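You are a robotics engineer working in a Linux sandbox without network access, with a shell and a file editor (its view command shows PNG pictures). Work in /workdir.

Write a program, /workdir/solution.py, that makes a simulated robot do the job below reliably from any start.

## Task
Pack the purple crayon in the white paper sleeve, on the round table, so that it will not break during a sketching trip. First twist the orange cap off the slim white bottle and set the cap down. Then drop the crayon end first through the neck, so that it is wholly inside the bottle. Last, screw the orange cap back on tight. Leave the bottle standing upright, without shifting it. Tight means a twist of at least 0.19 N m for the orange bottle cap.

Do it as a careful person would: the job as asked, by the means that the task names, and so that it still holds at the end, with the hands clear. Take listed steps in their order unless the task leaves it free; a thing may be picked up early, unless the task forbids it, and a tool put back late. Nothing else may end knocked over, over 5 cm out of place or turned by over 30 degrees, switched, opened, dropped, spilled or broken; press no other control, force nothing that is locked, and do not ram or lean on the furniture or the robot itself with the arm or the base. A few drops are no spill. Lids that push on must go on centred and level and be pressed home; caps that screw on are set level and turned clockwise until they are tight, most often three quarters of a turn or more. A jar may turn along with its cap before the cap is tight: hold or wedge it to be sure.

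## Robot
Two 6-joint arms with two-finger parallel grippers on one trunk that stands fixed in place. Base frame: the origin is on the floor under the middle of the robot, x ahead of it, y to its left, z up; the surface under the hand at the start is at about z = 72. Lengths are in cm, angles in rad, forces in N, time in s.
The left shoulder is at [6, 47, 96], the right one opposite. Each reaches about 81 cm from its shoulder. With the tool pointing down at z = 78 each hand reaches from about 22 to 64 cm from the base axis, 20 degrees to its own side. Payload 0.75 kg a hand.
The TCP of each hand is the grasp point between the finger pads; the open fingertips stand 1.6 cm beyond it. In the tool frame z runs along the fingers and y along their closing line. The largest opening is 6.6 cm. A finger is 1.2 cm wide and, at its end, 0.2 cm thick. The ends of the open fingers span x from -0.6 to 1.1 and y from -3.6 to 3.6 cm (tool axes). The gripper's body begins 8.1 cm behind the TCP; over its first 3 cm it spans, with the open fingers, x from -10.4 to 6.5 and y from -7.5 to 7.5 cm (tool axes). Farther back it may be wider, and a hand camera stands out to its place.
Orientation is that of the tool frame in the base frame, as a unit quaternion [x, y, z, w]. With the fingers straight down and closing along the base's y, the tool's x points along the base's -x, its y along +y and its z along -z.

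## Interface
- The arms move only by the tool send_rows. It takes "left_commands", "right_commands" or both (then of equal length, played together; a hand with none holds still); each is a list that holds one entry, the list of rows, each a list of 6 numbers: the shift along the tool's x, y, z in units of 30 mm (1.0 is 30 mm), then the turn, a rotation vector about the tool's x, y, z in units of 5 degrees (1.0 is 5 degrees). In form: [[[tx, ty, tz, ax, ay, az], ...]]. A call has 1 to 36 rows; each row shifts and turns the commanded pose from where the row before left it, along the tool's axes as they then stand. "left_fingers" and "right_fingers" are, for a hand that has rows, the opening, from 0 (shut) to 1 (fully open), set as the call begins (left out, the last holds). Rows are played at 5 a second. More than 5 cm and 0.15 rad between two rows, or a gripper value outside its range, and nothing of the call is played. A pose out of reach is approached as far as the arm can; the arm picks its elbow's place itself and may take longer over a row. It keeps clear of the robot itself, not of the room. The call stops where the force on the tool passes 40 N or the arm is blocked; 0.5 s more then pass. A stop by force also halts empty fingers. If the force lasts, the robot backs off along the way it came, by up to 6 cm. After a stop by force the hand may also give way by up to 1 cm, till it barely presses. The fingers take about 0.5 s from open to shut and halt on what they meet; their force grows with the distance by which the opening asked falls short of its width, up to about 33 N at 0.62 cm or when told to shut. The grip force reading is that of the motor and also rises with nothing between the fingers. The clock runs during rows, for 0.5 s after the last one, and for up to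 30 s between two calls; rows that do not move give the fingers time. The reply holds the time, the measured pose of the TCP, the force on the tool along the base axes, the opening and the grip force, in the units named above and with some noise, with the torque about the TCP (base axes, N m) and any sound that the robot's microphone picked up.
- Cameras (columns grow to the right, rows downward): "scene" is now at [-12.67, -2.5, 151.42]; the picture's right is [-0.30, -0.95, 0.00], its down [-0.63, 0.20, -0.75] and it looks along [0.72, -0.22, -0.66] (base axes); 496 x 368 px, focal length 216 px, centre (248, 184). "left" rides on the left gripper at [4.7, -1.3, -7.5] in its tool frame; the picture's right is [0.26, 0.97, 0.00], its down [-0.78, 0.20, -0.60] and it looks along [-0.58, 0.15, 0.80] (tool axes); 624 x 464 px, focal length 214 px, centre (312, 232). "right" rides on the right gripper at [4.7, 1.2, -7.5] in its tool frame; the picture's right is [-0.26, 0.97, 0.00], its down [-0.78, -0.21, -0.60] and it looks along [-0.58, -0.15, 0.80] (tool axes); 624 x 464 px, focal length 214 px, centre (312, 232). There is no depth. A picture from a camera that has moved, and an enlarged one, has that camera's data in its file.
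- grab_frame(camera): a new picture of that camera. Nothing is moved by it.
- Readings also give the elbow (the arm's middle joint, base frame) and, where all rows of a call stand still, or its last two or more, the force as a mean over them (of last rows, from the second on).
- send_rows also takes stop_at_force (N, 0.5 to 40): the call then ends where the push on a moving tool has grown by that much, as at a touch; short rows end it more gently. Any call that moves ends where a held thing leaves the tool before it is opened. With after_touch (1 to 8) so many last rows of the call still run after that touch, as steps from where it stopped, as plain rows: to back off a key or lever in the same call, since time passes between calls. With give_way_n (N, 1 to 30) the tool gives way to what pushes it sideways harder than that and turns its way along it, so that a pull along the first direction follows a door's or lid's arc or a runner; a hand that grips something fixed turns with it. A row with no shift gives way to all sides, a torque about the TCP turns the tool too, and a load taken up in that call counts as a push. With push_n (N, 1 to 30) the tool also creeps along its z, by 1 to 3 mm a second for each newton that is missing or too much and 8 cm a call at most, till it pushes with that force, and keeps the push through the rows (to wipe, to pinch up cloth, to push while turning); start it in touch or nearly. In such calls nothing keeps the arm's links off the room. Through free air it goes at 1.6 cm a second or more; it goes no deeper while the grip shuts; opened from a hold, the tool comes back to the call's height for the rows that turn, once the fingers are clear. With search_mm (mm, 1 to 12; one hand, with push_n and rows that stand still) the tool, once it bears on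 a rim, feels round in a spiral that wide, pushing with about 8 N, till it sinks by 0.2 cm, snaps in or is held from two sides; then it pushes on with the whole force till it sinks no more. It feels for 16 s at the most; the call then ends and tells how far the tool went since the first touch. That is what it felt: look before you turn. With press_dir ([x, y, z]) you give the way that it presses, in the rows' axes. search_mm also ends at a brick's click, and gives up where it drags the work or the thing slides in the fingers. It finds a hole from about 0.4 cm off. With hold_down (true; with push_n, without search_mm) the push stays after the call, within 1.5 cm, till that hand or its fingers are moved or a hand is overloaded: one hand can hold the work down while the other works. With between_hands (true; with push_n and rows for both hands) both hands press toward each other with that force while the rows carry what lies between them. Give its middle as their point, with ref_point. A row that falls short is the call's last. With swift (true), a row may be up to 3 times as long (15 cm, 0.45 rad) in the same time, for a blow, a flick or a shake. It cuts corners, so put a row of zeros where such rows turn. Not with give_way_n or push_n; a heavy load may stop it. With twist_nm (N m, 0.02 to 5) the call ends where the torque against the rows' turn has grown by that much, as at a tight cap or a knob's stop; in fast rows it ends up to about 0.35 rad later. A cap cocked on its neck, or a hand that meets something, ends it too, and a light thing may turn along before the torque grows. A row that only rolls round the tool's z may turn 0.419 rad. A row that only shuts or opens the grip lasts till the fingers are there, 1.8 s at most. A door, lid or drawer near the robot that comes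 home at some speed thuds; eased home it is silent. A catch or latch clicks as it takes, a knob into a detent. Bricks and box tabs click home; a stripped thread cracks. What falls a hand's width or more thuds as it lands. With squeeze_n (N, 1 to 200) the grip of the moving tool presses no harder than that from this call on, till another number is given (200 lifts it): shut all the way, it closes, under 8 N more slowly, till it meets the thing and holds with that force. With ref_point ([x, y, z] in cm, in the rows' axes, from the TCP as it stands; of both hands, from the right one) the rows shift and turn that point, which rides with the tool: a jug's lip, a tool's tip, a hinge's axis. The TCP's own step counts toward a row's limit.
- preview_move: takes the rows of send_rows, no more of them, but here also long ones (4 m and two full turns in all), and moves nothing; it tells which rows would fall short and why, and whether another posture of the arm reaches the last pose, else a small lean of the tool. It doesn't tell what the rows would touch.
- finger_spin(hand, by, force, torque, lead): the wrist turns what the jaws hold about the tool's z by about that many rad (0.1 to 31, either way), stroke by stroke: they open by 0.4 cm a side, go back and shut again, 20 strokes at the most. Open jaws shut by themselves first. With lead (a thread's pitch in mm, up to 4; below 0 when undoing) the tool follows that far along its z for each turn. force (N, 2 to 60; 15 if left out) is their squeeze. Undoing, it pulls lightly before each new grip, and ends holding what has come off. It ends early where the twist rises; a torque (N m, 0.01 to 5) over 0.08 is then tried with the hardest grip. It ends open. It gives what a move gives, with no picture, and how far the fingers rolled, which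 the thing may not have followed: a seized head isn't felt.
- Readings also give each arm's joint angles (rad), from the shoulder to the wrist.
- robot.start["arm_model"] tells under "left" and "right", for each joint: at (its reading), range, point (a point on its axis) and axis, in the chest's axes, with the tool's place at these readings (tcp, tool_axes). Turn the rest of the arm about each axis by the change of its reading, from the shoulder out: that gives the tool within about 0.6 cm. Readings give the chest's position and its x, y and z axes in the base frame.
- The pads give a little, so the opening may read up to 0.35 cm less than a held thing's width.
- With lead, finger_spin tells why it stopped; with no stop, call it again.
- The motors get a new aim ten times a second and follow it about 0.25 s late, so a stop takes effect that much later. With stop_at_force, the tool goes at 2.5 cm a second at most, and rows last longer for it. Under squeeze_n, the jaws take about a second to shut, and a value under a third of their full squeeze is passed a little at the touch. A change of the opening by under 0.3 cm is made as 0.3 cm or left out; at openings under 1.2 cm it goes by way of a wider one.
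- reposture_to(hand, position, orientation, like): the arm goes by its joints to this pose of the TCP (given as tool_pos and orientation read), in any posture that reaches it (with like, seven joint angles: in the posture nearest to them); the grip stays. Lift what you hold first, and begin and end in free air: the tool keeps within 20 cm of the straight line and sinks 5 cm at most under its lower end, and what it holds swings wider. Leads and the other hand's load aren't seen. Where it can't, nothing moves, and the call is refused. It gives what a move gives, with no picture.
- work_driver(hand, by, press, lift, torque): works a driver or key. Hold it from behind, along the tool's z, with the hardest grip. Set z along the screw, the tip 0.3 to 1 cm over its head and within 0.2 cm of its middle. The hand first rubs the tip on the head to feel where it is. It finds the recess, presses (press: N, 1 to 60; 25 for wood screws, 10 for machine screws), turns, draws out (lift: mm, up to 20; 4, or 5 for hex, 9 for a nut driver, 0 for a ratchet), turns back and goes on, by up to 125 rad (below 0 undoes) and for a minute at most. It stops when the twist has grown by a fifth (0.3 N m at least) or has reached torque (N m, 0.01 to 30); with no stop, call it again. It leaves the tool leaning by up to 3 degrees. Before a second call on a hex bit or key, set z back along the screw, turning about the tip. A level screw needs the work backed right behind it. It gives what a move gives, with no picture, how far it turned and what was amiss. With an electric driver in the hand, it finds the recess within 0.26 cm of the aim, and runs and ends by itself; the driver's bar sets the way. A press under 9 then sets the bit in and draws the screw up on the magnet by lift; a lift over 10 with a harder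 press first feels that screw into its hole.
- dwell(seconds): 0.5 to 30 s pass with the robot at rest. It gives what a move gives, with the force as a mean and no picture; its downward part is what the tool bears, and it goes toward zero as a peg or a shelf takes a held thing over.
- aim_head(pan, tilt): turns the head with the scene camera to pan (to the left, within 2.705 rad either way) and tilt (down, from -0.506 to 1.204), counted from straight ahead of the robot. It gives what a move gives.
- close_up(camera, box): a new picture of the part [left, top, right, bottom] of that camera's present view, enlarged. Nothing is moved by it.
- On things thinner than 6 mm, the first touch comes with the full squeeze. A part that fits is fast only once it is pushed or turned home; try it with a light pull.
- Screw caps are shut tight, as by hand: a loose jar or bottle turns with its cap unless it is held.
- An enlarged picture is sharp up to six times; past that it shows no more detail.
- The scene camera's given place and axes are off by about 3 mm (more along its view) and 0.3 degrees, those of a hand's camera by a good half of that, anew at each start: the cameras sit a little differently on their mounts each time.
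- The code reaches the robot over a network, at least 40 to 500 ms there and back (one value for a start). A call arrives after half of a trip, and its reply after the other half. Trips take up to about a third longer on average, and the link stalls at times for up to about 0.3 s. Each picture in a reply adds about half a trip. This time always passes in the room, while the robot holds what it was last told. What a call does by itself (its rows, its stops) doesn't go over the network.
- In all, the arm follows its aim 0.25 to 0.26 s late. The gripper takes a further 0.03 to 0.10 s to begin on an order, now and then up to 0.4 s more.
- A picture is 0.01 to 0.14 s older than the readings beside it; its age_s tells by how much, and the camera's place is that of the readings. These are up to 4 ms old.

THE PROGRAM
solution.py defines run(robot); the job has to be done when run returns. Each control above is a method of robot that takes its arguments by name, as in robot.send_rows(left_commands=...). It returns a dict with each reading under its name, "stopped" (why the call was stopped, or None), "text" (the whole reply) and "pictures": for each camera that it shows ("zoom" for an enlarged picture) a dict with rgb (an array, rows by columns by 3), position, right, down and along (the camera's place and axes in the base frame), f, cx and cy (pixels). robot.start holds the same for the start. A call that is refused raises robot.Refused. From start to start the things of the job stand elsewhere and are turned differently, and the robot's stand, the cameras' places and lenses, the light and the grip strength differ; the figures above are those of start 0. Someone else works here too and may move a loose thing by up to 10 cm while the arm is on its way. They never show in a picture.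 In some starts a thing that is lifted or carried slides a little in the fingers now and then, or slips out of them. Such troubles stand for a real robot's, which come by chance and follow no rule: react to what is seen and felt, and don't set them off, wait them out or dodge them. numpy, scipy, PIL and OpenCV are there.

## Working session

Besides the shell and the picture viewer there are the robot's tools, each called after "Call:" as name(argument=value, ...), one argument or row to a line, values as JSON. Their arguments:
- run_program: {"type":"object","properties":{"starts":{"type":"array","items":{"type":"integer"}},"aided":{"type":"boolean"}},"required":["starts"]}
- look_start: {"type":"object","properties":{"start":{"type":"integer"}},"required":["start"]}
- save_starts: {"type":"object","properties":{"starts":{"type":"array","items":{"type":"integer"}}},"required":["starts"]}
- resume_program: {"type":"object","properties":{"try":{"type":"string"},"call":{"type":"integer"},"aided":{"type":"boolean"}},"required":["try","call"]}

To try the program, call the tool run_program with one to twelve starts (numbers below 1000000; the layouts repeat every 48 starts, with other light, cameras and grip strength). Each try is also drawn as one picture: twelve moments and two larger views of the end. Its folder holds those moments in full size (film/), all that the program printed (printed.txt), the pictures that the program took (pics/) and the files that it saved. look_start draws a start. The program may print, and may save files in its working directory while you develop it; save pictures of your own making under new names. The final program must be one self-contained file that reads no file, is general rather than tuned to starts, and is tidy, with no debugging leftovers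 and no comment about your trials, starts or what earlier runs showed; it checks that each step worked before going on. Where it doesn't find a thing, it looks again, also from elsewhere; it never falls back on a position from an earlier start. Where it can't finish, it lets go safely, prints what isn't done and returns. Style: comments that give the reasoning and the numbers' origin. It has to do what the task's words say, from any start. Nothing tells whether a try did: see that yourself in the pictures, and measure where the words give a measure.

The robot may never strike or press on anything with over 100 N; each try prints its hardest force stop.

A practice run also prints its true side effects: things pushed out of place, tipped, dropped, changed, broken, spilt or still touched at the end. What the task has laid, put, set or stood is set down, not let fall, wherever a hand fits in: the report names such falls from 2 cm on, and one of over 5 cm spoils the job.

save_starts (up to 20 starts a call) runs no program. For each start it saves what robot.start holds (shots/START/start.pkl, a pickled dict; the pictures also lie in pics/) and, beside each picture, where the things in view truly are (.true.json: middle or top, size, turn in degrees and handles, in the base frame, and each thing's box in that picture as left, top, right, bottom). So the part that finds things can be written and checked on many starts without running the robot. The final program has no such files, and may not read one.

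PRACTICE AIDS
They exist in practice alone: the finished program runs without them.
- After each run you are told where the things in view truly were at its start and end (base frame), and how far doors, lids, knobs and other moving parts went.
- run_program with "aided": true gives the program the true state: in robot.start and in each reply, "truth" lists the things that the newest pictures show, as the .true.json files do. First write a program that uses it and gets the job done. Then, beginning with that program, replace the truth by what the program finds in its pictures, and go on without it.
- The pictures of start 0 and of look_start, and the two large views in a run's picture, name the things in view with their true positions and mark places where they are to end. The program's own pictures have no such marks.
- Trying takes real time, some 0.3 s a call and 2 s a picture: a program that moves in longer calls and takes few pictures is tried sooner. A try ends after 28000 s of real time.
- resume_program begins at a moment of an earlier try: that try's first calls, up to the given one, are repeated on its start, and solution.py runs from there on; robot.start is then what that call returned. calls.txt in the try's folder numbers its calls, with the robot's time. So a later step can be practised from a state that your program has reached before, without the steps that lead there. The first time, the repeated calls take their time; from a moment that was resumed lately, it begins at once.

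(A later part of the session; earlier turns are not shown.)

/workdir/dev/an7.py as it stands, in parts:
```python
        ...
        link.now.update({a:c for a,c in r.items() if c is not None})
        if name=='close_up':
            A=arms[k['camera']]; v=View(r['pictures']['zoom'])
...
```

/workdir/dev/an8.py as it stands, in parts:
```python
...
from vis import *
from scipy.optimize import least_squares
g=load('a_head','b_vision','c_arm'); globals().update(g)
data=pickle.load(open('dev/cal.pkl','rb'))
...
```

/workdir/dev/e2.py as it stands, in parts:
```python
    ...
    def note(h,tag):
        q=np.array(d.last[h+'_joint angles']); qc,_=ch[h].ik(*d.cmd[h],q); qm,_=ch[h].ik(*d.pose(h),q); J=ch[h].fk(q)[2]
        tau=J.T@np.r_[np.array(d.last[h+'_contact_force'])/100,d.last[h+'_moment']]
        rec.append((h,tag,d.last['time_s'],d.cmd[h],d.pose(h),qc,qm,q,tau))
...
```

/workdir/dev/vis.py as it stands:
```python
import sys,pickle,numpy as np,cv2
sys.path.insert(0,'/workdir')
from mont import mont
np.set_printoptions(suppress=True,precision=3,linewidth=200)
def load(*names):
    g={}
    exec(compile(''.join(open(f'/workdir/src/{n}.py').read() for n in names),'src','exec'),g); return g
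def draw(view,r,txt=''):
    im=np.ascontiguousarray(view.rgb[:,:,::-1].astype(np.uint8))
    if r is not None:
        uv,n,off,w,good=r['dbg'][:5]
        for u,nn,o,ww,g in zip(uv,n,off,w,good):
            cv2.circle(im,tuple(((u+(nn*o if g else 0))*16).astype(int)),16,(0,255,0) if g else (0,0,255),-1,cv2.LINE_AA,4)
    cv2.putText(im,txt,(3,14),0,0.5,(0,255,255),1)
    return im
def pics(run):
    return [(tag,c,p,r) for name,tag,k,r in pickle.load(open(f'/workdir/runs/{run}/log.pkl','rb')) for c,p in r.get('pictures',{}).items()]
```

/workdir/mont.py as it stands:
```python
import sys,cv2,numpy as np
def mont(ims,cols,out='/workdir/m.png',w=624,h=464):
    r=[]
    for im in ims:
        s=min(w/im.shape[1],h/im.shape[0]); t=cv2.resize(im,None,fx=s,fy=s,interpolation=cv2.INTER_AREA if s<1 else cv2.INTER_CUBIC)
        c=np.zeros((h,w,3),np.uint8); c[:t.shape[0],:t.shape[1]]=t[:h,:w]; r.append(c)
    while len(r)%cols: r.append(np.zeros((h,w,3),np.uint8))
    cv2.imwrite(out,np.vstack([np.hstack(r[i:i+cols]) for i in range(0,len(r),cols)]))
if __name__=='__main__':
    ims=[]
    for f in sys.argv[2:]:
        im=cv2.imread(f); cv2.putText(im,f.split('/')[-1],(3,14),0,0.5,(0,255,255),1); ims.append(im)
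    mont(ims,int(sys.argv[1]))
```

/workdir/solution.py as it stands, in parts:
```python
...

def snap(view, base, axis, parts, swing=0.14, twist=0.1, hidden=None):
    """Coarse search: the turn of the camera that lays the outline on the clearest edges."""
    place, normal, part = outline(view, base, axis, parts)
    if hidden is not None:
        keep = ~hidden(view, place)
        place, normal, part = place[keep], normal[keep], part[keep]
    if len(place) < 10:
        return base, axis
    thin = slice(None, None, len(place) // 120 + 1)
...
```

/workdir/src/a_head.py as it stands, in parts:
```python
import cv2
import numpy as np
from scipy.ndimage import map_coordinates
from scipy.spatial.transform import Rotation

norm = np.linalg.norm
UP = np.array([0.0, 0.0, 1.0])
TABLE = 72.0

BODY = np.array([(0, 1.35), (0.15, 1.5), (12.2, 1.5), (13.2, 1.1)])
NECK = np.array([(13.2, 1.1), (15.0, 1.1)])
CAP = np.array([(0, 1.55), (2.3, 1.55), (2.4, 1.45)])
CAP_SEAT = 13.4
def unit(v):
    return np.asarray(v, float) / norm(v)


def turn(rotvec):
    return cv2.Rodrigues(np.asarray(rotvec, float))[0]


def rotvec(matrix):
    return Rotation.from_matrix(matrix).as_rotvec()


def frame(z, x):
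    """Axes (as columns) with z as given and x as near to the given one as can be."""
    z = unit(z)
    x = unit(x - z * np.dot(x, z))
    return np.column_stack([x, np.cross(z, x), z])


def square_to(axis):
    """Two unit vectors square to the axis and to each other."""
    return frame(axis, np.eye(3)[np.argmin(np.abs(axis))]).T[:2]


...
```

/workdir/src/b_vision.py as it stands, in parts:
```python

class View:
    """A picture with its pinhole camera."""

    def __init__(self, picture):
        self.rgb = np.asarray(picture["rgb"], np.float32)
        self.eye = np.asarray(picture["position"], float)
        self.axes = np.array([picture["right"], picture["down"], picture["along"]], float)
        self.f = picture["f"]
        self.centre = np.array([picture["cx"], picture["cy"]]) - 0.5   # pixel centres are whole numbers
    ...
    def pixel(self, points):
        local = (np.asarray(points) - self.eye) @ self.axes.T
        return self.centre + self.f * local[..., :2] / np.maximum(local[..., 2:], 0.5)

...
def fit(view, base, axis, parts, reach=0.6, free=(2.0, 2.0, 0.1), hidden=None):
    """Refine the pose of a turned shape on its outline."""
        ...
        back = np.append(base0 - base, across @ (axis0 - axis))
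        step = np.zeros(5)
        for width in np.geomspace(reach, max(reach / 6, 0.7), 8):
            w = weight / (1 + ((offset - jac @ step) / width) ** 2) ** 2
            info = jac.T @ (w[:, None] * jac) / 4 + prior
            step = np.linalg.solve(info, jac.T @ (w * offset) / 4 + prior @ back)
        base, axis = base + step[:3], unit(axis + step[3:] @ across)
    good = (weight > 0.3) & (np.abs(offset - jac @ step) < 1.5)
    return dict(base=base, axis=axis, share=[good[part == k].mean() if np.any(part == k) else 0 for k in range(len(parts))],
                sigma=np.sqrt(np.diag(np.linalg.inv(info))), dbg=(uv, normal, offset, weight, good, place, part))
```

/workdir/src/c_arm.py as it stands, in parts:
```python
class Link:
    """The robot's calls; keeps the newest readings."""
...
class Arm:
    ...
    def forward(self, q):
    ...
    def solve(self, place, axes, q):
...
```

Call:
run_program(
  starts=[19],
  aided=true,
)

```text
start 19: the program ran to its end; ended at 108 s after 63 calls; force stops 0; side effects: none; picture: runs/012_start19/film.png
truly, at the start (base frame, cm): empty varnish bottle middle [36.3, -16.0, 79.5], turned 129.0 degrees; crayon middle [45.2, 4.0, 72.4], turned -52.0 degrees; orange bottle cap middle [36.3, -16.0, 86.6], turned 129.0 degrees; white bottle cap middle [33.5, -43.6, 73.1], turned -135.0 degrees; narrow white paintbrush middle [65.7, 7.6, 79.2], turned -157.0 degrees
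truly, at the end (base frame, cm): empty varnish bottle middle [36.3, -16.0, 79.5], turned 129.0 degrees; crayon middle [45.2, 4.0, 72.4], turned -52.0 degrees; orange bottle cap middle [36.3, -16.0, 86.6], turned 129.0 degrees; narrow white paintbrush middle [65.7, 7.6, 79.2], turned -157.0 degrees; black round paintbrush middle [70.6, 4.9, 84.4], turned -153.0 degrees; wide white paintbrush middle [68.7, 7.6, 79.3], turned -138.0 degrees; fine round paintbrush middle [70.8, 6.0, 83.2], turned -130.0 degrees; capped round paintbrush middle [71.9, 6.5, 85.7], turned -147.0 degrees; brown round paintbrush middle [71.2, 6.4, 82.8], turned -130.0 degrees; red brush pot middle [66.7, 9.1, 77.0], turned -135.0 degrees; orange round paintbrush middle [72.1, 8.5, 84.0], turned -142.0 degrees; medium flat paintbrush middle [70.7, 11.4, 82.1], turned -99.0 degrees; wide orange flat paintbrush middle [69.0, 14.6, 83.9], turned -107.0 degrees; small dark flat paintbrush middle [70.0, 12.5, 81.7], turned -114.0 degrees; dark flat paintbrush middle [70.5, 13.3, 83.5], turned -115.0 degrees; dark putty eraser middle [72.5, -6.4, 72.9]
1, 0.02, 96.01] 35.1
1mm [ 0.7 -0.9 -4.3 -2.2 -2.7  0.7] [44.08, -5.92, 96.18] [-0.01, 0.02, 96.01] 36.0
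1mm [ 0.6 -0.8 -4.4 -2.2 -2.9  0.7] [44.09, -5.92, 96.18] [-0.01, 0.02, 96.01] 36.9
1mm [  0.8   0.7  13.1  -2.2 -12.2   0.7] [44.02, -5.98, 95.57] [-0.01, 0.02, 96.01] 38.0
1mm [  0.9   1.   12.3  -2.1 -11.3   0.7] [44.02, -5.97, 95.58] [-0.01, 0.02, 96.01] 38.9
6mm [  0.3   0.8  16.3  -2.3 -14.    0.7] [44.03, -6.01, 95.47] [-0.01, 0.02, 96.01] 39.9
6mm [  0.8   0.2  12.5  -2.2 -10.7   0.7] [44.01, -5.99, 95.62] [-0.01, 0.02, 96.01] 41.0
6mm [  0.9   1.   11.5  -2.1 -13.9   0.7] [44.05, -5.93, 95.6] [-0.01, 0.02, 96.01] 42.1
6mm [ 0.6 -0.2  8.  -2.2 -6.8  0.7] [44.01, -6.01, 95.77] [-0.01, 0.02, 96.01] 43.2
6mm [ 0.5 -0.9  3.8 -2.2 -5.8  0.7] [44.05, -5.97, 95.94] [-0.01, 0.02, 96.01] 44.2
6mm [ 0.5 -0.9  2.1 -2.2 -5.3  0.7] [44.06, -5.96, 95.99] [-0.01, 0.02, 96.01] 45.3
6mm [ 0.4 -0.1  2.8 -2.3 -7.1  0.7] [44.08, -5.95, 95.92] [-0.01, 0.02, 96.01] 46.4
6mm [ 0.7  0.  10.9 -2.2 -8.   0.7] [43.99, -6.02, 95.68] [-0.01, 0.02, 96.01] 47.5
6mm [  0.4   2.4   9.9  -2.3 -11.6   0.7] [44.06, -5.97, 95.57] [-0.01, 0.02, 96.01] 48.5
6mm [  0.6   2.1  23.6  -2.2 -16.8   0.7] [43.97, -6.05, 95.18] [-0.01, 0.02, 96.01] 49.6
6mm [ 0.6 -0.6  0.7 -2.2 -4.8  0.7] [44.06, -5.95, 96.01] [-0.01, 0.02, 96.01] 50.7
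6mm [  0.6   0.7  16.   -2.2 -12.3   0.7] [44.0, -6.02, 95.49] [-0.01, 0.02, 96.01] 51.8
6mm slow [ 0.6 -0.6  4.5 -2.2 -7.1  0.7] [44.05, -5.96, 95.9] [-0.01, 0.02, 96.01] 56.5
6mm slow [ 0.9  1.  11.3 -2.1 -8.2  0.7] [43.98, -6.01, 95.61] [-0.01, 0.02, 96.01] 61.1
6mm slow [  1.    1.6  18.4  -2.1 -14.4   0.7] [43.98, -6.0, 95.36] [-0.01, 0.02, 96.01] 65.8
6mm slow [ 0.8 -0.8  4.2 -2.1 -7.4  0.7] [44.05, -5.94, 95.92] [-0.01, 0.02, 96.01] 70.5
6mm slow [ 0.7 -1.   2.6 -2.2 -4.7  0.7] [44.03, -5.97, 95.98] [-0.01, 0.02, 96.01] 75.2
6mm slow [ 1.2  0.4  4.  -2.  -7.1  0.7] [44.03, -5.93, 95.86] [-0.01, 0.02, 96.01] 79.8
6mm slow [ 1.1  0.7  2.2 -2.  -7.   0.7] [44.05, -5.91, 95.9] [-0.01, 0.02, 96.01] 84.5
6mm slow [  0.8   0.   13.6  -2.2 -10.3   0.7] [43.99, -6.01, 95.6] [-0.01, 0.02, 96.01] 89.2
6mm slow [  1.    0.4  14.2  -2.1 -11.8   0.7] [43.99, -5.99, 95.56] [-0.01, 0.02, 96.01] 93.9
6mm slow [ 1.   0.5  5.5 -2.1 -8.9  0.7] [44.05, -5.92, 95.81] [-0.01, 0.02, 96.01] 98.6
6mm slow [ 0.9 -0.7  9.1 -2.1 -7.6  0.7] [44.0, -5.99, 95.77] [-0.01, 0.02, 96.01] 103.2
6mm slow [  1.   -0.2  15.5  -2.1 -11.1  -1.3] [43.96, -6.02, 95.55] [-0.01, 0.02, 96.01] 107.9
```

```bash
cd /workdir && cat runs/012_start19/printed.txt
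```

```text
zero [-1.8 -9.2  0.2 -0.3 -3.8  2.7] [44.13, -6.02, 96.51] [-0.01, 0.02, 96.01] 2.7
zero [-1.1 -9.  -0.6 -2.1 -3.7  2.7] [44.13, -6.01, 96.52] [-0.01, 0.02, 96.01] 3.6
zero [-1.  -8.5 -1.3 -2.1 -3.5  2.7] [44.13, -6.0, 96.52] [-0.01, 0.02, 96.01] 4.5
zero [-0.9 -8.  -2.7 -2.  -3.1  2.7] [44.13, -5.99, 96.53] [-0.01, 0.02, 96.01] 5.4
zero [-0.8 -8.  -2.8 -2.  -3.3  2.7] [44.13, -5.98, 96.53] [-0.01, 0.02, 96.01] 6.2
zero [-0.8 -8.  -2.8 -2.  -3.3  2.7] [44.13, -5.98, 96.53] [-0.01, 0.02, 96.01] 7.1
zero [-0.7 -7.3 -4.1 -2.  -2.8  2.7] [44.13, -5.97, 96.53] [-0.01, 0.02, 96.01] 8.0
zero [-0.7 -6.9 -4.7 -2.  -1.8  2.7] [44.13, -5.97, 96.52] [-0.01, 0.02, 96.01] 8.9
zero [-0.  -6.4 -5.3 -1.7 -1.6  2.7] [44.1, -5.94, 96.52] [-0.01, 0.02, 96.01] 9.8
zero [-0.  -6.4 -5.3 -1.7 -1.6  2.7] [44.1, -5.94, 96.52] [-0.01, 0.02, 96.01] 10.6
dwell [ 0.1 -5.6 -6.5 -1.7 -1.1  2.7] [44.1, -5.93, 96.51] [-0.01, 0.02, 96.01] 12.3
dwell [ 0.5 -5.3 -6.5 -2.3 -1.4  2.7] [44.1, -5.92, 96.49] [-0.01, 0.02, 96.01] 14.0
dwell [ 0.5 -4.9 -6.8 -2.3 -1.3  2.7] [44.1, -5.92, 96.48] [-0.01, 0.02, 96.01] 15.7
dwell [-0.  -4.5 -6.4 -2.4 -1.1  0.7] [44.12, -5.95, 96.44] [-0.01, 0.02, 96.01] 17.4
tiny [ 0.1 -4.3 -6.5 -2.4 -1.4  0.7] [44.12, -5.94, 96.43] [-0.01, 0.02, 96.01] 18.2
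tiny [ 0.1 -4.1 -6.4 -2.4 -1.4  0.7] [44.12, -5.94, 96.42] [-0.01, 0.02, 96.01] 19.1
tiny [ 0.1 -4.  -6.4 -2.4 -1.4  0.7] [44.12, -5.94, 96.41] [-0.01, 0.02, 96.01] 20.0
tiny [ 0.1 -4.  -6.4 -2.4 -1.4  0.7] [44.12, -5.94, 96.41] [-0.01, 0.02, 96.01] 20.9
tiny [ 0.1 -3.5 -6.9 -2.4 -1.1  0.7] [44.12, -5.94, 96.4] [-0.01, 0.02, 96.01] 21.8
tiny [ 0.1 -3.  -7.5 -2.4 -0.8  0.7] [44.12, -5.94, 96.39] [-0.01, 0.02, 96.01] 22.6
tiny [ 0.2 -2.6 -7.5 -2.4 -1.1  0.7] [44.12, -5.93, 96.37] [-0.01, 0.02, 96.01] 23.5
tiny [ 0.2 -2.5 -7.4 -2.4 -1.1  0.7] [44.12, -5.93, 96.36] [-0.01, 0.02, 96.01] 24.4
tiny [ 0.2 -2.2 -7.7 -2.4 -0.6  0.7] [44.12, -5.93, 96.35] [-0.01, 0.02, 96.01] 25.3
tiny [ 0.3 -2.  -7.7 -2.3 -0.8  0.7] [44.12, -5.92, 96.34] [-0.01, 0.02, 96.01] 26.1
tiny [ 0.4 -1.9 -7.6 -2.3 -0.7  0.7] [44.11, -5.92, 96.33] [-0.01, 0.02, 96.01] 27.1
tiny [ 0.4 -1.8 -7.5 -2.3 -0.7  0.7] [44.11, -5.92, 96.32] [-0.01, 0.02, 96.01] 27.9
1mm [ 0.4 -0.4  0.3 -2.3 -3.5  0.7] [44.06, -5.97, 96.01] [-0.01, 0.02, 96.01] 28.8
1mm [ 0.7 -1.1  4.4 -2.2 -4.9  0.7] [44.02, -5.99, 95.93] [-0.01, 0.02, 96.01] 29.7
1mm [ 0.5 -0.3  2.9 -2.2 -4.8  0.7] [44.04, -5.98, 95.93] [-0.01, 0.02, 96.01] 30.6
1mm [ 0.5 -2.3 -0.7 -2.2 -3.6  0.7] [44.07, -5.95, 96.15] [-0.01, 0.02, 96.01] 31.4
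1mm [ 0.7 -1.1 -7.6 -2.2 -2.2  0.7] [44.12, -5.88, 96.29] [-0.01, 0.02, 96.01] 32.5
1mm [ 0.8 -1.7 -6.2 -2.1 -3.4  0.7] [44.11, -5.88, 96.28] [-0.01, 0.02, 96.01] 33.4
1mm [ 0.7 -0.1 -6.2 -2.2 -1.1  0.7] [44.08, -5.92, 96.19] [-0.01, 0.02, 96.01] 34.3
1mm [ 0.6 -1.6 -3.  -2.2 -3.1  0.7] [44.08, -5.93, 96.18] [-0.01, 0.02, 96.01] 35.1
1mm [ 0.7 -0.9 -4.3 -2.2 -2.7  0.7] [44.08, -5.92, 96.18] [-0.01, 0.02, 96.01] 36.0
1mm [ 0.6 -0.8 -4.4 -2.2 -2.9  0.7] [44.09, -5.92, 96.18] [-0.01, 0.02, 96.01] 36.9
1mm [  0.8   0.7  13.1  -2.2 -12.2   0.7] [44.02, -5.98, 95.57] [-0.01, 0.02, 96.01] 38.0
1mm [  0.9   1.   12.3  -2.1 -11.3   0.7] [44.02, -5.97, 95.58] [-0.01, 0.02, 96.01] 38.9
6mm [  0.3   0.8  16.3  -2.3 -14.    0.7] [44.03, -6.01, 95.47] [-0.01, 0.02, 96.01] 39.9
6mm [  0.8   0.2  12.5  -2.2 -10.7   0.7] [44.01, -5.99, 95.62] [-0.01, 0.02, 96.01] 41.0
6mm [  0.9   1.   11.5  -2.1 -13.9   0.7] [44.05, -5.93, 95.6] [-0.01, 0.02, 96.01] 42.1
6mm [ 0.6 -0.2  8.  -2.2 -6.8  0.7] [44.01, -6.01, 95.77] [-0.01, 0.02, 96.01] 43.2
6mm [ 0.5 -0.9  3.8 -2.2 -5.8  0.7] [44.05, -5.97, 95.94] [-0.01, 0.02, 96.01] 44.2
6mm [ 0.5 -0.9  2.1 -2.2 -5.3  0.7] [44.06, -5.96, 95.99] [-0.01, 0.02, 96.01] 45.3
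6mm [ 0.4 -0.1  2.8 -2.3 -7.1  0.7] [44.08, -5.95, 95.92] [-0.01, 0.02, 96.01] 46.4
6mm [ 0.7  0.  10.9 -2.2 -8.   0.7] [43.99, -6.02, 95.68] [-0.01, 0.02, 96.01] 47.5
6mm [  0.4   2.4   9.9  -2.3 -11.6   0.7] [44.06, -5.97, 95.57] [-0.01, 0.02, 96.01] 48.5
6mm [  0.6   2.1  23.6  -2.2 -16.8   0.7] [43.97, -6.05, 95.18] [-0.01, 0.02, 96.01] 49.6
6mm [ 0.6 -0.6  0.7 -2.2 -4.8  0.7] [44.06, -5.95, 96.01] [-0.01, 0.02, 96.01] 50.7
6mm [  0.6   0.7  16.   -2.2 -12.3   0.7] [44.0, -6.02, 95.49] [-0.01, 0.02, 96.01] 51.8
6mm slow [ 0.6 -0.6  4.5 -2.2 -7.1  0.7] [44.05, -5.96, 95.9] [-0.01, 0.02, 96.01] 56.5
6mm slow [ 0.9  1.  11.3 -2.1 -8.2  0.7] [43.98, -6.01, 95.61] [-0.01, 0.02, 96.01] 61.1
6mm slow [  1.    1.6  18.4  -2.1 -14.4   0.7] [43.98, -6.0, 95.36] [-0.01, 0.02, 96.01] 65.8
6mm slow [ 0.8 -0.8  4.2 -2.1 -7.4  0.7] [44.05, -5.94, 95.92] [-0.01, 0.02, 96.01] 70.5
6mm slow [ 0.7 -1.   2.6 -2.2 -4.7  0.7] [44.03, -5.97, 95.98] [-0.01, 0.02, 96.01] 75.2
6mm slow [ 1.2  0.4  4.  -2.  -7.1  0.7] [44.03, -5.93, 95.86] [-0.01, 0.02, 96.01] 79.8
6mm slow [ 1.1  0.7  2.2 -2.  -7.   0.7] [44.05, -5.91, 95.9] [-0.01, 0.02, 96.01] 84.5
6mm slow [  0.8   0.   13.6  -2.2 -10.3   0.7] [43.99, -6.01, 95.6] [-0.01, 0.02, 96.01] 89.2
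6mm slow [  1.    0.4  14.2  -2.1 -11.8   0.7] [43.99, -5.99, 95.56] [-0.01, 0.02, 96.01] 93.9
6mm slow [ 1.   0.5  5.5 -2.1 -8.9  0.7] [44.05, -5.92, 95.81] [-0.01, 0.02, 96.01] 98.6
6mm slow [ 0.9 -0.7  9.1 -2.1 -7.6  0.7] [44.0, -5.99, 95.77] [-0.01, 0.02, 96.01] 103.2
6mm slow [  1.   -0.2  15.5  -2.1 -11.1  -1.3] [43.96, -6.02, 95.55] [-0.01, 0.02, 96.01] 107.9
```

```bash
cd /workdir && cat > dev/an11.py <<'E'
import sys; sys.path.insert(0,'/workdir/dev')
from vis import *
g=load('a_head','b_vision','c_arm'); globals().update(g)
class R0: pass
for run in ('010_start17','010_start19'):
  log=pickle.load(open(f'runs/{run}/log.pkl','rb'))
  for h in ('right','left'):
    rb=R0(); rb.start=log[0][3]; link=Link(rb); A=Arm(link,h); prev=A.joints; X=[]
    for name,_,k,r in log[1:]:
        link.now.update({a:c for a,c in r.items() if c is not None})
        if name=='reposture_to' and k['hand']==h:
            q=A.joints; c=A.solve(np.array(k['position']),Rotation.from_quat(k['orientation']).as_matrix(),q)[0]
            p,R,ax,pts=A.forward(q); out=np.cross(ax[1],UP)
            lev=[(pts[2]-pts[1])@out,(pts[4]-pts[2])@out,(p-pts[4])@out]
            X.append(np.concatenate([(c-q)*1000,np.sign(q-prev)*(abs(q-prev)>0.01),lev])); prev=q
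    X=np.array(X); print(run,h)
    for j in range(6):
        cols={1:[X[:,12],X[:,13],X[:,14]],2:[X[:,13],X[:,14]],4:[X[:,14]]}.get(j,[])
        M=np.column_stack([X[:,6+j],np.ones(len(X))]+cols); w=np.linalg.lstsq(M,X[:,j],rcond=None)[0]
        M2=np.column_stack([X[:,6+j]]+cols); w2=np.linalg.lstsq(M2,X[:,j],rcond=None)[0]
        print('  j',j,w.round(2),np.std(X[:,j]-M@w).round(1),'|',w2.round(2),np.std(X[:,j]-M2@w2).round(1))
E
python dev/an11.py
```

```text
010_start17 right
  j 0 [2.46 0.69] 2.5 | [2.38] 2.5
  j 1 [19.15  8.52 -0.71 -0.55 -0.46] 5.5 | [18.98 -0.64 -0.29 -0.14] 5.6
  j 2 [ 8.45 -1.83 -0.17  0.01] 3.5 | [ 8.46 -0.23 -0.07] 3.5
  j 3 [1.52 1.23] 4.5 | [1.52] 4.5
  j 4 [ 6.04  0.08 -0.12] 3.8 | [ 6.03 -0.11] 3.8
  j 5 [ 3.2  -0.84] 7.1 | [3.1] 7.1
010_start17 left
  j 0 [ 3.82 -0.1 ] 1.2 | [3.81] 1.2
  j 1 [ 22.72 -10.95  -0.76   0.13   0.32] 6.9 | [23.12 -0.77 -0.21  0.05] 7.0
  j 2 [  7.53 -10.67   0.18   0.12] 4.6 | [ 7.2  -0.16 -0.14] 4.7
  j 3 [1.67 1.7 ] 4.0 | [1.92] 4.0
  j 4 [ 4.64  1.12 -0.35] 2.9 | [ 4.54 -0.28] 3.0
  j 5 [ 7.16 -0.53] 3.6 | [7.31] 3.6
010_start19 right
  j 0 [ 4.54 -1.18] 2.0 | [4.94] 2.0
  j 1 [14.77  7.48 -0.68 -0.64 -0.4 ] 5.4 | [14.48 -0.54 -0.41 -0.09] 5.5
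  j 2 [ 7.2   3.31 -0.27 -0.13] 4.9 | [ 6.89 -0.17  0.06] 4.9
  j 3 [ 5.64 -1.44] 4.9 | [5.64] 4.9
  j 4 [ 3.61 -0.82 -0.3 ] 4.6 | [ 3.67 -0.36] 4.7
  j 5 [6.   0.67] 5.2 | [5.95] 5.2
010_start19 left
  j 0 [3.12 0.14] 0.9 | [3.14] 0.9
  j 1 [ 19.19 -50.31  -0.75   1.41   1.29] 6.7 | [20.82 -0.8  -0.16  0.11] 7.7
  j 2 [ 9.36 -4.95 -0.15 -0.01] 2.5 | [ 9.26 -0.3  -0.13] 2.6
  j 3 [ 7.79 -1.03] 2.2 | [7.79] 2.2
  j 4 [ 5.57  1.68 -0.25] 3.5 | [ 5.53 -0.16] 3.6
  j 5 [5.54 2.19] 3.3 | [4.94] 3.3
```

```bash
cd /workdir && mkdir -p old && cp -r src old/src1 && cat > src/c_arm.py <<'E'


class Trouble(Exception):
    """A step has not worked."""


class Link:
    """The robot's calls; keeps the newest readings."""

    def __init__(self, robot):
        self.robot = robot
        self.now = dict(robot.start)

    def __call__(self, name, **arguments):
        try:
            reply = getattr(self.robot, name)(**arguments)
        except self.robot.Refused as refusal:
            raise Trouble(f"{name} was refused: {refusal}") from None
        self.now.update({key: value for key, value in reply.items() if value is not None})
        return reply


def about_z(a):
    return np.array([[np.cos(a), -np.sin(a), 0], [np.sin(a), np.cos(a), 0], [0, 0, 1]])


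def about_y(a):
    return np.array([[np.cos(a), 0, np.sin(a)], [0, 1, 0], [-np.sin(a), 0, np.cos(a)]])


class Chain:
    """An arm's geometry: waist, shoulder, elbow and a wrist whose three axes meet."""

    LIVE = [0, 1, 3, 4, 5, 6]   # the third of the seven listed joints does not move

    def __init__(self, model, chest):
        points = np.array(model["point"] + [model["tcp"]]) + chest
        self.shoulder = points[1]
        self.upper, self.fore, self.nose = norm(np.diff(points[[1, 3, 5, 7]], axis=0), axis=1)
        self.kink = np.arccos((points[3, 2] - points[1, 2]) / self.upper) - model["at"][1]
        mirror = np.sign(model["axis"][0][2])
        self.signs = np.array([mirror, 1, 1, mirror, 1, mirror])
        self.limits = np.sort(np.array(model["range"])[self.LIVE].T * self.signs, axis=0)

    def forward(self, q):
        waist = about_z(q[0])
        forearm = waist @ about_y(q[1] + q[2])
        axes = forearm @ about_z(q[3]) @ about_y(q[4]) @ about_z(q[5])
        elbow = self.shoulder + self.upper * waist @ about_y(q[1] + self.kink)[:, 2]
        return elbow + self.fore * forearm[:, 2] + self.nose * axes[:, 2], axes

    def slack(self, place, axes):
        """How much farther from the shoulder the wrist could be."""
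        return self.upper + self.fore - norm(place - self.nose * axes[:, 2] - self.shoulder)

    def inverse(self, place, axes):
        """Both wrist postures with the elbow up; none if the pose is out of reach."""
        wrist = place - self.nose * axes[:, 2] - self.shoulder
        span = norm(wrist)
        if not 5 < span < self.upper + self.fore - 0.05:
            return []
        spread = (self.upper ** 2 - self.fore ** 2) / span
        up, down = np.arccos((span + spread) / 2 / self.upper), np.arccos((span - spread) / 2 / self.fore)
        yaw, lean = np.arctan2(wrist[1], wrist[0]), np.arccos(wrist[2] / span)
        rest = (about_z(yaw) @ about_y(lean + down)).T @ axes
        return [np.array([yaw, lean - up - self.kink, up + down + self.kink,
                          np.arctan2(s * rest[1, 2], s * rest[0, 2]), s * np.arccos(np.clip(rest[2, 2], -1, 1)),
                          np.arctan2(s * rest[2, 1], -s * rest[2, 0])]) for s in (1, -1)]


class Arm:
    """One arm. Poses are true ones, as far as the camera has shown; joint angles are read ones."""

    def __init__(self, link, hand):
        self.link, self.hand = link, hand
        self.chain = Chain(link.now["arm_model"][hand], link.now["chest position"])
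        self.shoulder = self.chain.shoulder
        self.errors = np.zeros(12)   # joint zeros; shift and turn of the camera on its mount
        self.sightings = []
        self.droop = np.zeros(6)
        self.aim = self.chain.forward(self.joints)
        self.picture = link.now["pictures"][hand]
        place, axes = self.aim
        lens = View(self.picture)
        self.lens = axes.T @ (lens.eye - place), lens.axes @ axes

    def read(self, name):
        return self.link.now[f"{self.hand}_{name}"]

    @property
    def joints(self):
        """The encoders' steps of 1.5 mrad, refined with the finer reading of the tool's place."""
        q = np.array(self.read("joint angles"))[Chain.LIVE] * self.chain.signs
        place = self.chain.forward(q)[0]
        jac = np.column_stack([(self.chain.forward(q + d)[0] - place) / 1e-4 for d in 1e-4 * np.eye(6)])
        return q + np.linalg.solve(jac.T @ jac + 200 * np.eye(6), jac.T @ (self.read("tool_pos") - place))

    def forward(self, q):
        return self.chain.forward(q + self.errors[:6])

    @property
    def pose(self):
        return self.forward(self.joints)

    def postures(self, place, axes, margin=0.0):
        found = [(q - self.errors[:6] + np.pi) % (2 * np.pi) - np.pi for q in self.chain.inverse(place, axes)]
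        low, high = self.chain.limits
        return [q for q in found if np.all((q >= low + margin) & (q <= high - margin))]

    def nearest(self, place, axes, like, margin=0.0):
        return min(self.postures(place, axes, margin), key=lambda q: norm(q - like), default=None)

    def outward(self, place):
        return unit((place - self.shoulder) * [1, 1, 0])

    def pitched(self, place, pitch):
        """Tool axes pointing away from the shoulder and down by pitch degrees, the camera below."""
        out, a = self.outward(place), np.radians(pitch)
        return frame(out * np.cos(a) - UP * np.sin(a), -out * np.sin(a) - UP * np.cos(a))

    # --- the hand's camera

    def camera(self, q, eye, axes, errors):
        """The true place and axes of the camera from those that are given at these joints."""
        (read, read_axes), (true, true_axes) = self.chain.forward(q), self.chain.forward(q + errors[:6])
        return (true + true_axes @ (read_axes.T @ (eye - read) + errors[6:9]),
                axes @ read_axes @ (true_axes @ turn(errors[9:])).T)

    def correct(self, view, q=None):
        view.given = getattr(view, "given", None) or (self.joints if q is None else q, view.eye, view.axes)
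        view.eye, view.axes = self.camera(*view.given, self.errors)
        return view

    def view_at(self, q):
        view = View(self.picture)
        place, axes = self.chain.forward(q)
        view.eye, view.axes = place + axes @ self.lens[0], self.lens[1] @ axes.T
        return self.correct(view, q)

    def look(self, points, margin=0.08):
        return self.correct(close_up(self.link, self.hand, self.view_at(self.joints), points, margin))

    def learn(self, view, seen, foot):
        """Add a sighting of the upright bottle at a known place, and fit the errors to all sightings."""
        # beyond the picture's own doubt, play in the gears leaves about 1 mm and 0.2 degrees
        doubt = seen.doubt + np.diag(np.square([0.1, 0.1, 0.1, 0.0035, 0.0035]))
        self.sightings.append((view.given, view.axes @ (seen.base - view.eye), view.axes @ seen.axis, foot,
                               square_to(seen.axis), np.linalg.cholesky(np.linalg.inv(doubt)).T))
        # joint zeros are off by degrees, the camera by 2 mm and 0.2 degrees
        usual = np.array([0.02, 0.025, 0.025, 0.05, 0.05, 0.05] + [0.2] * 3 + [0.004] * 3)

        def misses(scaled):
            out = [scaled]
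            for given, base, axis, place, across, weight in self.sightings:
                eye, axes = self.camera(*given, scaled * usual)
                out.append(weight @ np.append(eye + base @ axes - place, across @ (axis @ axes - UP)))
            return np.concatenate(out)

        best = least_squares(misses, self.errors / usual, loss="soft_l1", f_scale=2.0)
        self.errors = best.x * usual
        return np.abs(best.fun[-5:]).max()

    # --- motion

    def band(self, q):
        """How far the command must lie from a joint before it slides: the middle and half width.

        The middle is the sag under the links' weight, the half width the friction (rad, measured
        by turning each joint back and forth).
        """
        upper, fore = np.sin(q[1] + self.chain.kink), np.sin(q[1] + q[2])
        nose = self.chain.forward(q)[1][:, 2] @ about_z(q[0])[:, 0]
        sag = np.array([0, 0.021 * upper + 0.0075 * fore, 0.0066 * fore + 0.0014 * nose, 0, 0.0044 * nose, 0])
        return self.droop - sag, np.array([0.003, 0.019, 0.006, 0.003, 0.004, 0.004])

    def rows_to(self, poses):
        """Rows that lead the command through these read poses, within the limits of a row."""
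        rows = []
        for place, axes in poses:
            start, start_axes = self.aim
            spin = rotvec(start_axes.T @ axes)
            count = int(max(norm(place - start) / 4.5, norm(spin) / 0.14)) + 1
            for i in range(count):
                shift = (start_axes @ turn(spin * i / count)).T @ (place - start) / count
                rows.append([float(v) for v in np.append(shift / 3.0, np.degrees(spin / count) / 5.0)])
            self.aim = place, axes
        return rows

    def send(self, rows, fingers=None, **options):
        if fingers is not None:
            options[f"{self.hand}_fingers"] = float(np.clip(fingers / OPEN, 0, 1))
        for i in range(0, len(rows), 36):
            reply = self.link("send_rows", **{f"{self.hand}_commands": [rows[i:i + 36]]}, **options)
            if reply["stopped"]:
                self.aim = self.chain.forward(self.joints)   # a stop sets the command to the measured pose
                return reply["stopped"]
        return None

    def line(self, place, axes=None, step=2.0, free=True, **options):
        """Go straight. The command leads each joint by its friction, and then goes back to neutral."""
        path = [self.joints]
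        start, start_axes = self.forward(path[0])
        spin = rotvec(start_axes.T @ axes) if axes is not None else np.zeros(3)
        count = int(max(norm(place - start) / step, norm(spin) / 0.1)) + 1
        for share in np.arange(1, count + 1) / count:
            path.append(self.nearest(start + share * (place - start), start_axes @ turn(share * spin), path[-1]))
            if path[-1] is None or np.abs(path[-1] - path[-2]).max() > 0.6:
                raise Trouble(f"the {self.hand} arm has no straight way to {np.round(place, 1)}")
        aims, way = [], np.zeros(6)
        for before, q in zip(path, path[1:]):
            way = np.clip(way + (q - before) / 0.003, -1, 1)
            middle, half = self.band(q)
            aims += [before + middle + way * half] * (not aims) + [q + middle + way * half]
        stopped = self.send(self.rows_to([self.chain.forward(q) for q in aims + [aims[-1], path[-1] + middle]]),
                            **options)
        self.link.note('edge', self.hand, path[0], path[-1], way, self.joints, free, self.droop.copy())
        if free and not stopped:
            self.droop += 0.4 * np.clip(path[-1] - self.joints, -0.015, 0.015)
        return stopped

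    def settle(self, place, axes, within=0.15, tries=4, step=2.0):
        """Go straight, and again till the tool is there; its height scatters three times as much."""
        for _ in range(tries):
            self.line(place, axes, step)
            here, here_axes = self.pose
            miss = norm((here - place) * [1, 1, 0.35])
            print('    settle', self.hand, (here - place).round(2), np.degrees(rotvec(here_axes @ axes.T)).round(2))
            if miss < within and norm(rotvec(here_axes.T @ axes)) < 0.1 * within:
                break
        return miss

    def swing(self, q):
        """Go by the joints."""
        place, axes = self.chain.forward(q + self.band(q)[0])
        reply = self.link("reposture_to", hand=self.hand, position=[float(v) for v in place],
                          orientation=[float(v) for v in Rotation.from_matrix(axes).as_quat()],
                          like=[float(v) for v in np.insert(q * self.chain.signs, 2, 0.0)])
        self.aim = self.chain.forward(self.joints) if reply["stopped"] else (place, axes)
        return reply["stopped"]


def close_up(link, camera, whole, points, margin):
    """An enlarged picture that holds these points, with a margin (rad) round them."""
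    uv = whole.pixel(points)
    low, high = uv.min(0) - margin * whole.f, uv.max(0) + margin * whole.f
    half = whole.size * np.clip(np.max((high - low) / whole.size), 1 / 6, 1) / 2
    middle = np.clip((low + high) / 2, half, whole.size - half)
    box = [int(round(v)) for v in np.append(middle - half, middle + half)]
    return View(link("close_up", camera=camera, box=box)["pictures"]["zoom"])
E
python - <<'E'
s=open('/workdir/old/src1/c_arm.py').read()
snap=s[s.index("def snap("):]
b=open('/workdir/src/b_vision.py').read()
b=b.replace('''    return dict(base=base, axis=axis, share=[good[part == k].mean() if np.any(part == k) else 0 for k in range(len(parts))],
                sigma=np.sqrt(np.diag(np.linalg.inv(info))), dbg=(uv, normal, offset, weight, good, place, part))
''','''    share = np.array([good[part == k].mean() if np.any(part == k) else 0 for k in range(len(parts))])
    return Seen(base, axis, share, np.linalg.inv(info), (uv, normal, offset, weight, good, place, part))
''')
b=b.replace('class View:','Seen = namedtuple("Seen", "base axis share doubt dbg")\n\n\nclass View:')
open('/workdir/src/b_vision.py','w').write(b+"\n\n"+snap)
a=open('/workdir/src/a_head.py').read()
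a=a.replace("import cv2\n","from collections import namedtuple\n\nimport cv2\n").replace("from scipy.ndimage import map_coordinates\n","from scipy.optimize import least_squares\n").replace("TABLE = 72.0\n","TABLE = 72.0\nOPEN = 6.6\n")
open('/workdir/src/a_head.py','w').write(a)
v=open('/workdir/dev/vis.py').read().replace("r['dbg']","r.dbg")
v+='''
class R0:
    Refused=RuntimeError
def replay(run,g):
    log=pickle.load(open(f'/workdir/runs/{run}/log.pkl','rb'))
    rb=R0(); rb.start=log[0][3]; link=g['Link'](rb); arms={h:g['Arm'](link,h) for h in ('left','right')}
    def it():
        for i,(name,_,k,r) in enumerate(log[1:],1):
            link.now.update({a:c for a,c in r.items() if c is not None})
            yield i,name,k,r
    return link,arms,{t['name']:t for t in rb.start.get('truth',[])},it()
'''
open('/workdir/dev/vis.py','w').write(v)
E
cat > dev/an12.py <<'E'
import sys; sys.path.insert(0,'/workdir/dev')
from vis import *
g=load('a_head','b_vision','c_arm'); globals().update(g)
CAPPED=[(BODY,pale),(CAP+[CAP_SEAT,0],orange)]
for run,use in (('010_start17',(6,10,12,14,16,47,49,51,53,55)),('010_start19',(6,10,12,14,16,33,35,37,39,41))):
    link,arms,T,it=replay(run,g); b=np.array(T['empty varnish bottle']['centre']); b[2]=72
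    rest=[]
    for i,name,k,r in it:
        if name!='close_up': continue
        A=arms[k['camera']]; v=A.correct(View(r['pictures']['zoom']))
        if i in use:
            f=fit(v,*snap(v,b,UP,CAPPED),CAPPED); m=A.learn(v,f,b)
            print(i,A.hand,(f.base+10*f.axis-b-10*UP).round(2),np.degrees(f.axis[:2]).round(2),'miss',round(m,1),np.degrees(A.errors[:6]).round(2),A.errors[6:9].round(2),np.degrees(A.errors[9:]).round(2))
        else: rest.append((i,A,v))
    for i,A,v in rest:
        f=fit(A.correct(v),b,UP,CAPPED,free=(0.5,0.5,0.01))
        if f: print('  test',i,A.hand,v.given[0].round(2),(f.base+10*f.axis-b-10*UP).round(2),np.degrees(f.axis[:2]).round(2),f.share.round(2))
E
python dev/an12.py
```

```text
6 right [ 0.1  -1.28 -0.14] [0.44 4.43] miss 0.8 [-0.59 -1.41  2.22  2.89 -3.88 -0.29] [-0.01 -0.24  0.05] [-0.08  0.02  0.02]
10 right [ 0.62 -0.34  0.03] [0.29 0.38] miss 0.5 [-0.28 -1.94  3.16  2.96 -4.51 -0.23] [-0.28 -0.1   0.06] [ 0.05 -0.05  0.  ]
12 right [-0.37 -0.35 -0.23] [-0.86  0.34] miss 1.4 [-0.16 -1.73  2.28  2.85 -3.82  1.69] [-0.36 -0.1   0.25] [0.05 0.01 0.01]
14 right [-0.27  0.16 -0.06] [ 0.14 -0.27] miss 1.5 [-0.27 -1.59  2.32  2.96 -4.03  1.31] [-0.38 -0.13  0.11] [0.05 0.04 0.01]
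16 right [ 0.15 -0.17 -0.03] [-0.21  0.2 ] miss 0.8 [-0.18 -1.53  2.4   2.9  -4.24  1.62] [-0.39 -0.11  0.02] [0.06 0.06 0.01]
47 left [ 0.16 -1.21  0.54] [-3.94  0.56] miss 0.4 [ 1.29  0.15 -0.4  -3.05  2.63 -1.95] [ 0.02  0.07 -0.04] [ 0.04 -0.02 -0.02]
49 left [-0.48  0.3   0.28] [-0.44  0.18] miss 0.8 [ 1.29  0.8  -1.34 -3.2   2.96 -2.64] [-0.08 -0.15 -0.07] [-0.06  0.02  0.  ]
51 left [-0.34 -0.28 -0.05] [0.5  0.47] miss 0.5 [ 1.69  0.87 -1.49 -3.1   3.13 -0.91] [-0.09 -0.13 -0.09] [-0.04  0.03  0.01]
53 left [-0.06  0.02 -0.09] [-0.19 -0.12] miss 0.6 [ 1.68  0.8  -1.49 -3.1   3.18 -1.  ] [-0.1  -0.12 -0.05] [-0.02  0.05  0.01]
55 left [-0.05  0.02  0.06] [0.09 0.34] miss 0.8 [ 1.68  0.79 -1.4  -3.08  3.07 -0.92] [-0.12 -0.11 -0.08] [-0.01  0.08  0.01]
  test 4 right [0.76 0.64 0.96 0.   1.54 0.  ] [0.29 0.3  0.22] [0.11 0.07] [0.96 1.  ]
  test 8 right [ 0.76  0.38  1.47 -0.    1.3   2.9 ] [ 0.01 -0.03  0.42] [ 0.06 -0.04] [1.   0.94]
  test 18 right [0.76 0.03 2.26 0.01 0.34 2.88] [-0.24 -0.42  0.12] [-0.07 -0.05] [1. 0.]
  test 24 right [0.76 0.14 2.51 0.01 0.15 1.49] [-0.09 -0.54  0.06] [-0.1   0.08] [0.95 0.  ]
  test 26 right [ 0.76  0.49  2.57 -0.   -1.34  0.  ] [-0.11 -0.04  0.27] [-0.04 -0.  ] [0.11 0.71]
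  test 28 right [ 0.76  0.71  2.39  0.   -1.36  0.  ] [-0.16 -0.08  0.33] [ 0.05 -0.06] [0.34 0.84]
  test 30 right [ 0.76  0.72  2.25 -0.   -1.25  0.01] [-0.1  -0.03  0.39] [-0.06  0.03] [0.32 0.82]
  test 32 right [ 0.76  0.5   2.44 -0.01 -1.2   0.01] [-0.07  0.02  0.25] [-0.06  0.04] [0.14 0.74]
  test 34 right [ 0.76  0.52  2.44  0.   -1.41  0.  ] [-0.13  0.    0.3 ] [-0.02  0.02] [0.14 1.  ]
  test 36 right [ 0.4   0.6   2.34 -0.74 -1.26  0.12] [-0.28  0.4   0.43] [ 0.1  -0.01] [0.07 1.  ]
  test 38 right [ 1.11  0.6   2.34  0.73 -1.26 -0.12] [-0.05 -0.37  0.23] [-0.06  0.1 ] [0.21 0.87]
  test 40 right [ 0.76  0.47  2.6  -0.   -1.06 -0.  ] [-0.34 -0.2   0.16] [ 0.13 -0.14] [0.37 0.91]
  test 42 right [ 0.75  0.07  2.71 -0.01 -1.04  0.01] [-0.17  0.03 -0.13] [-0.05 -0.01] [0. 1.]
  test 45 left [-0.98  0.82  0.64 -0.    1.67  0.  ] [-0.07  0.08 -0.07] [-0.11 -0.05] [1. 1.]
  test 57 left [-0.98  0.5   1.87  0.01  0.44  1.48] [0.18 0.16 0.04] [0.06 0.04] [0.37 0.  ]
  test 59 left [-0.98  0.65  1.97 -0.   -0.89  0.  ] [-0.01  0.08 -0.39] [-0.01 -0.03] [0.5  0.81]
  test 61 left [-0.98  0.86  1.77  0.   -0.88  0.  ] [ 0.15 -0.13 -0.32] [ 0.29 -0.1 ] [0.59 0.87]
  test 63 left [-0.98  0.93  1.58  0.   -0.77  0.  ] [ 0.04 -0.01 -0.42] [ 0.3  -0.02] [0.49 0.83]
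  test 65 left [-0.98  0.74  1.8  -0.   -0.77  0.  ] [-0.04  0.06 -0.41] [ 0.01 -0.04] [0.54 0.68]
  test 67 left [-0.98  0.74  1.81  0.   -0.98 -0.  ] [ 0.21 -0.23 -0.28] [ 0.06 -0.05] [0.07 0.74]
  test 69 left [-1.21  0.81  1.71 -0.75 -0.91  0.41] [-0.24 -0.22 -0.45] [0.27 0.22] [0.54 0.93]
  test 71 left [-0.76  0.81  1.71  0.75 -0.9  -0.41] [ 0.35  0.28 -0.5 ] [-0.18 -0.11] [0.72 0.68]
  test 73 left [-0.98  0.66  1.99  0.   -0.64 -0.  ] [ 0.29 -0.24 -0.3 ] [ 0.17 -0.05] [0.69 0.91]
  test 75 left [-0.98  0.4   2.12  0.01 -0.75  0.  ] [ 0.09 -0.05 -0.1 ] [ 0.04 -0.04] [0.83 0.79]
6 right [-0.25  1.01  0.25] [-0.23 -2.54] miss 0.3 [-0.01  0.83 -0.84 -1.68  1.87  0.04] [-0.01  0.08 -0.03] [ 0.03 -0.01 -0.01]
10 right [-0.08 -0.32  0.  ] [-0.05 -0.42] miss 0.5 [ 0.19  1.2  -1.37 -1.83  2.16 -0.32] [-0.09 -0.06 -0.04] [-0.05  0.05  0.  ]
12 right [-0.    0.04  0.19] [ 0.2  -0.74] miss 0.9 [ 0.08  1.26 -1.28 -1.88  2.02 -1.9 ] [-0.08 -0.07 -0.08] [-0.04  0.08 -0.01]
14 right [ 0.01 -0.24  0.05] [ 0.08 -0.48] miss 1.2 [ 0.11  1.22 -1.36 -1.9   2.14 -2.06] [-0.1  -0.08 -0.02] [-0.05  0.11 -0.01]
16 right [-0.17  0.27  0.22] [-0.53 -0.17] miss 1.5 [-0.03  1.14 -1.29 -1.77  2.17 -2.29] [-0.12 -0.09  0.03] [-0.04  0.14 -0.01]
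33 left [-1.19 -0.65  1.36] [3.49 3.4 ] miss 0.7 [-0.59  1.33 -0.54  4.61  0.43  0.95] [-0.02  0.13 -0.02] [ 0.03  0.03 -0.01]
35 left [-0.45  0.48  0.34] [-0.58  0.64] miss 1.3 [-0.47  2.32 -2.13  4.54  1.24  0.98] [-0.1  -0.14 -0.07] [-0.15  0.05  0.02]
37 left [ 0.39  0.31 -0.15] [-1.11 -0.48] miss 0.9 [-0.94  2.36 -2.49  4.38  1.71 -1.22] [-0.14 -0.11  0.03] [-0.1   0.07  0.01]
39 left [-0.06  0.04  0.05] [-0.38 -0.03] miss 0.9 [-0.94  2.32 -2.43  4.34  1.66 -1.3 ] [-0.15 -0.11  0.04] [-0.09  0.1   0.01]
41 left [-0.15  0.26 -0.24] [0.17 0.16] miss 1.9 [-0.9   2.2  -2.29  4.27  1.54 -1.23] [-0.19 -0.09  0.06] [-0.13  0.14  0.01]
  test 4 right [ 0.79  0.28  1.56  0.    1.3  -0.  ] [-0.12 -0.18 -0.09] [0.13 0.05] [1.   0.99]
  test 8 right [0.8  0.07 1.91 0.   1.17 2.89] [-0.03 -0.02  0.43] [ 0.07 -0.26] [1. 1.]
  test 18 right [ 0.8  -0.29  2.59 -0.01  0.31  2.9 ] [-0.01  0.08  0.43] [-0.03 -0.12] [1. 0.]
  test 20 right [ 0.8   0.44  2.77  0.01 -1.49  0.  ] [-0.21  0.08 -0.67] [0.01 0.03] [0.4  0.67]
  test 22 right [ 0.8   0.53  2.77  0.01 -1.74  0.  ] [-0.13  0.1  -0.45] [-0.05  0.06] [0.1  0.62]
  test 24 right [ 0.26  0.58  2.64 -0.87 -1.46 -0.07] [ 0.01 -0.39 -0.84] [-0.15  0.19] [0.54 0.96]
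  test 26 right [ 1.33  0.58  2.62  0.87 -1.45  0.07] [-0.83  0.3   0.07] [ 0.06 -0.33] [0.5 0.3]
  test 28 right [ 0.81 -0.16  3.04  0.01 -1.14  0.  ] [-0.14  0.07 -0.05] [ 0.03 -0.  ] [0.76 0.9 ]
  test 31 left [-1.12  0.81  0.65  0.    1.66 -0.  ] [-0.    0.08 -0.1 ] [-0.03  0.07] [1. 1.]
  test 43 left [-1.12  0.52  1.84 -0.01  0.45  1.5 ] [-0.33  0.09  0.2 ] [0.12 0.12] [0.88 0.  ]
  test 45 left [-1.12  0.67  1.94 -0.   -0.88  0.01] [-0.37 -0.05 -0.6 ] [0.1  0.01] [0.66 0.96]
  test 47 left [-1.12  0.87  1.73 -0.   -0.87  0.01] [-0.27 -0.22 -0.57] [0.15 0.01] [0.69 0.83]
  test 49 left [-1.12  0.95  1.54 -0.   -0.75  0.01] [-0.34 -0.06 -0.54] [ 0.05 -0.04] [0.75 0.79]
  test 51 left [-1.12  0.75  1.77 -0.   -0.75  0.01] [-0.31 -0.   -0.6 ] [ 0.16 -0.01] [0.73 0.92]
  test 53 left [-1.12  0.75  1.78 -0.   -0.96  0.01] [-0.2  -0.16 -0.55] [0.01 0.  ] [0.47 0.81]
  test 55 left [-1.34  0.82  1.68 -0.76 -0.89  0.42] [-0.77 -0.46 -0.58] [0.38 0.4 ] [0.75 0.96]
  test 57 left [-0.9   0.83  1.67  0.75 -0.89 -0.42] [ 0.18  0.2  -0.66] [-0.33 -0.17] [0.79 0.93]
  test 59 left [-1.12  0.67  1.96  0.01 -0.62 -0.  ] [-0.15 -0.39 -0.48] [ 0.14 -0.02] [0.69 0.88]
  test 61 left [-1.12  0.42  2.09  0.   -0.74  0.  ] [-0.23 -0.12 -0.19] [-0.   -0.02] [0.87 0.75]
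```

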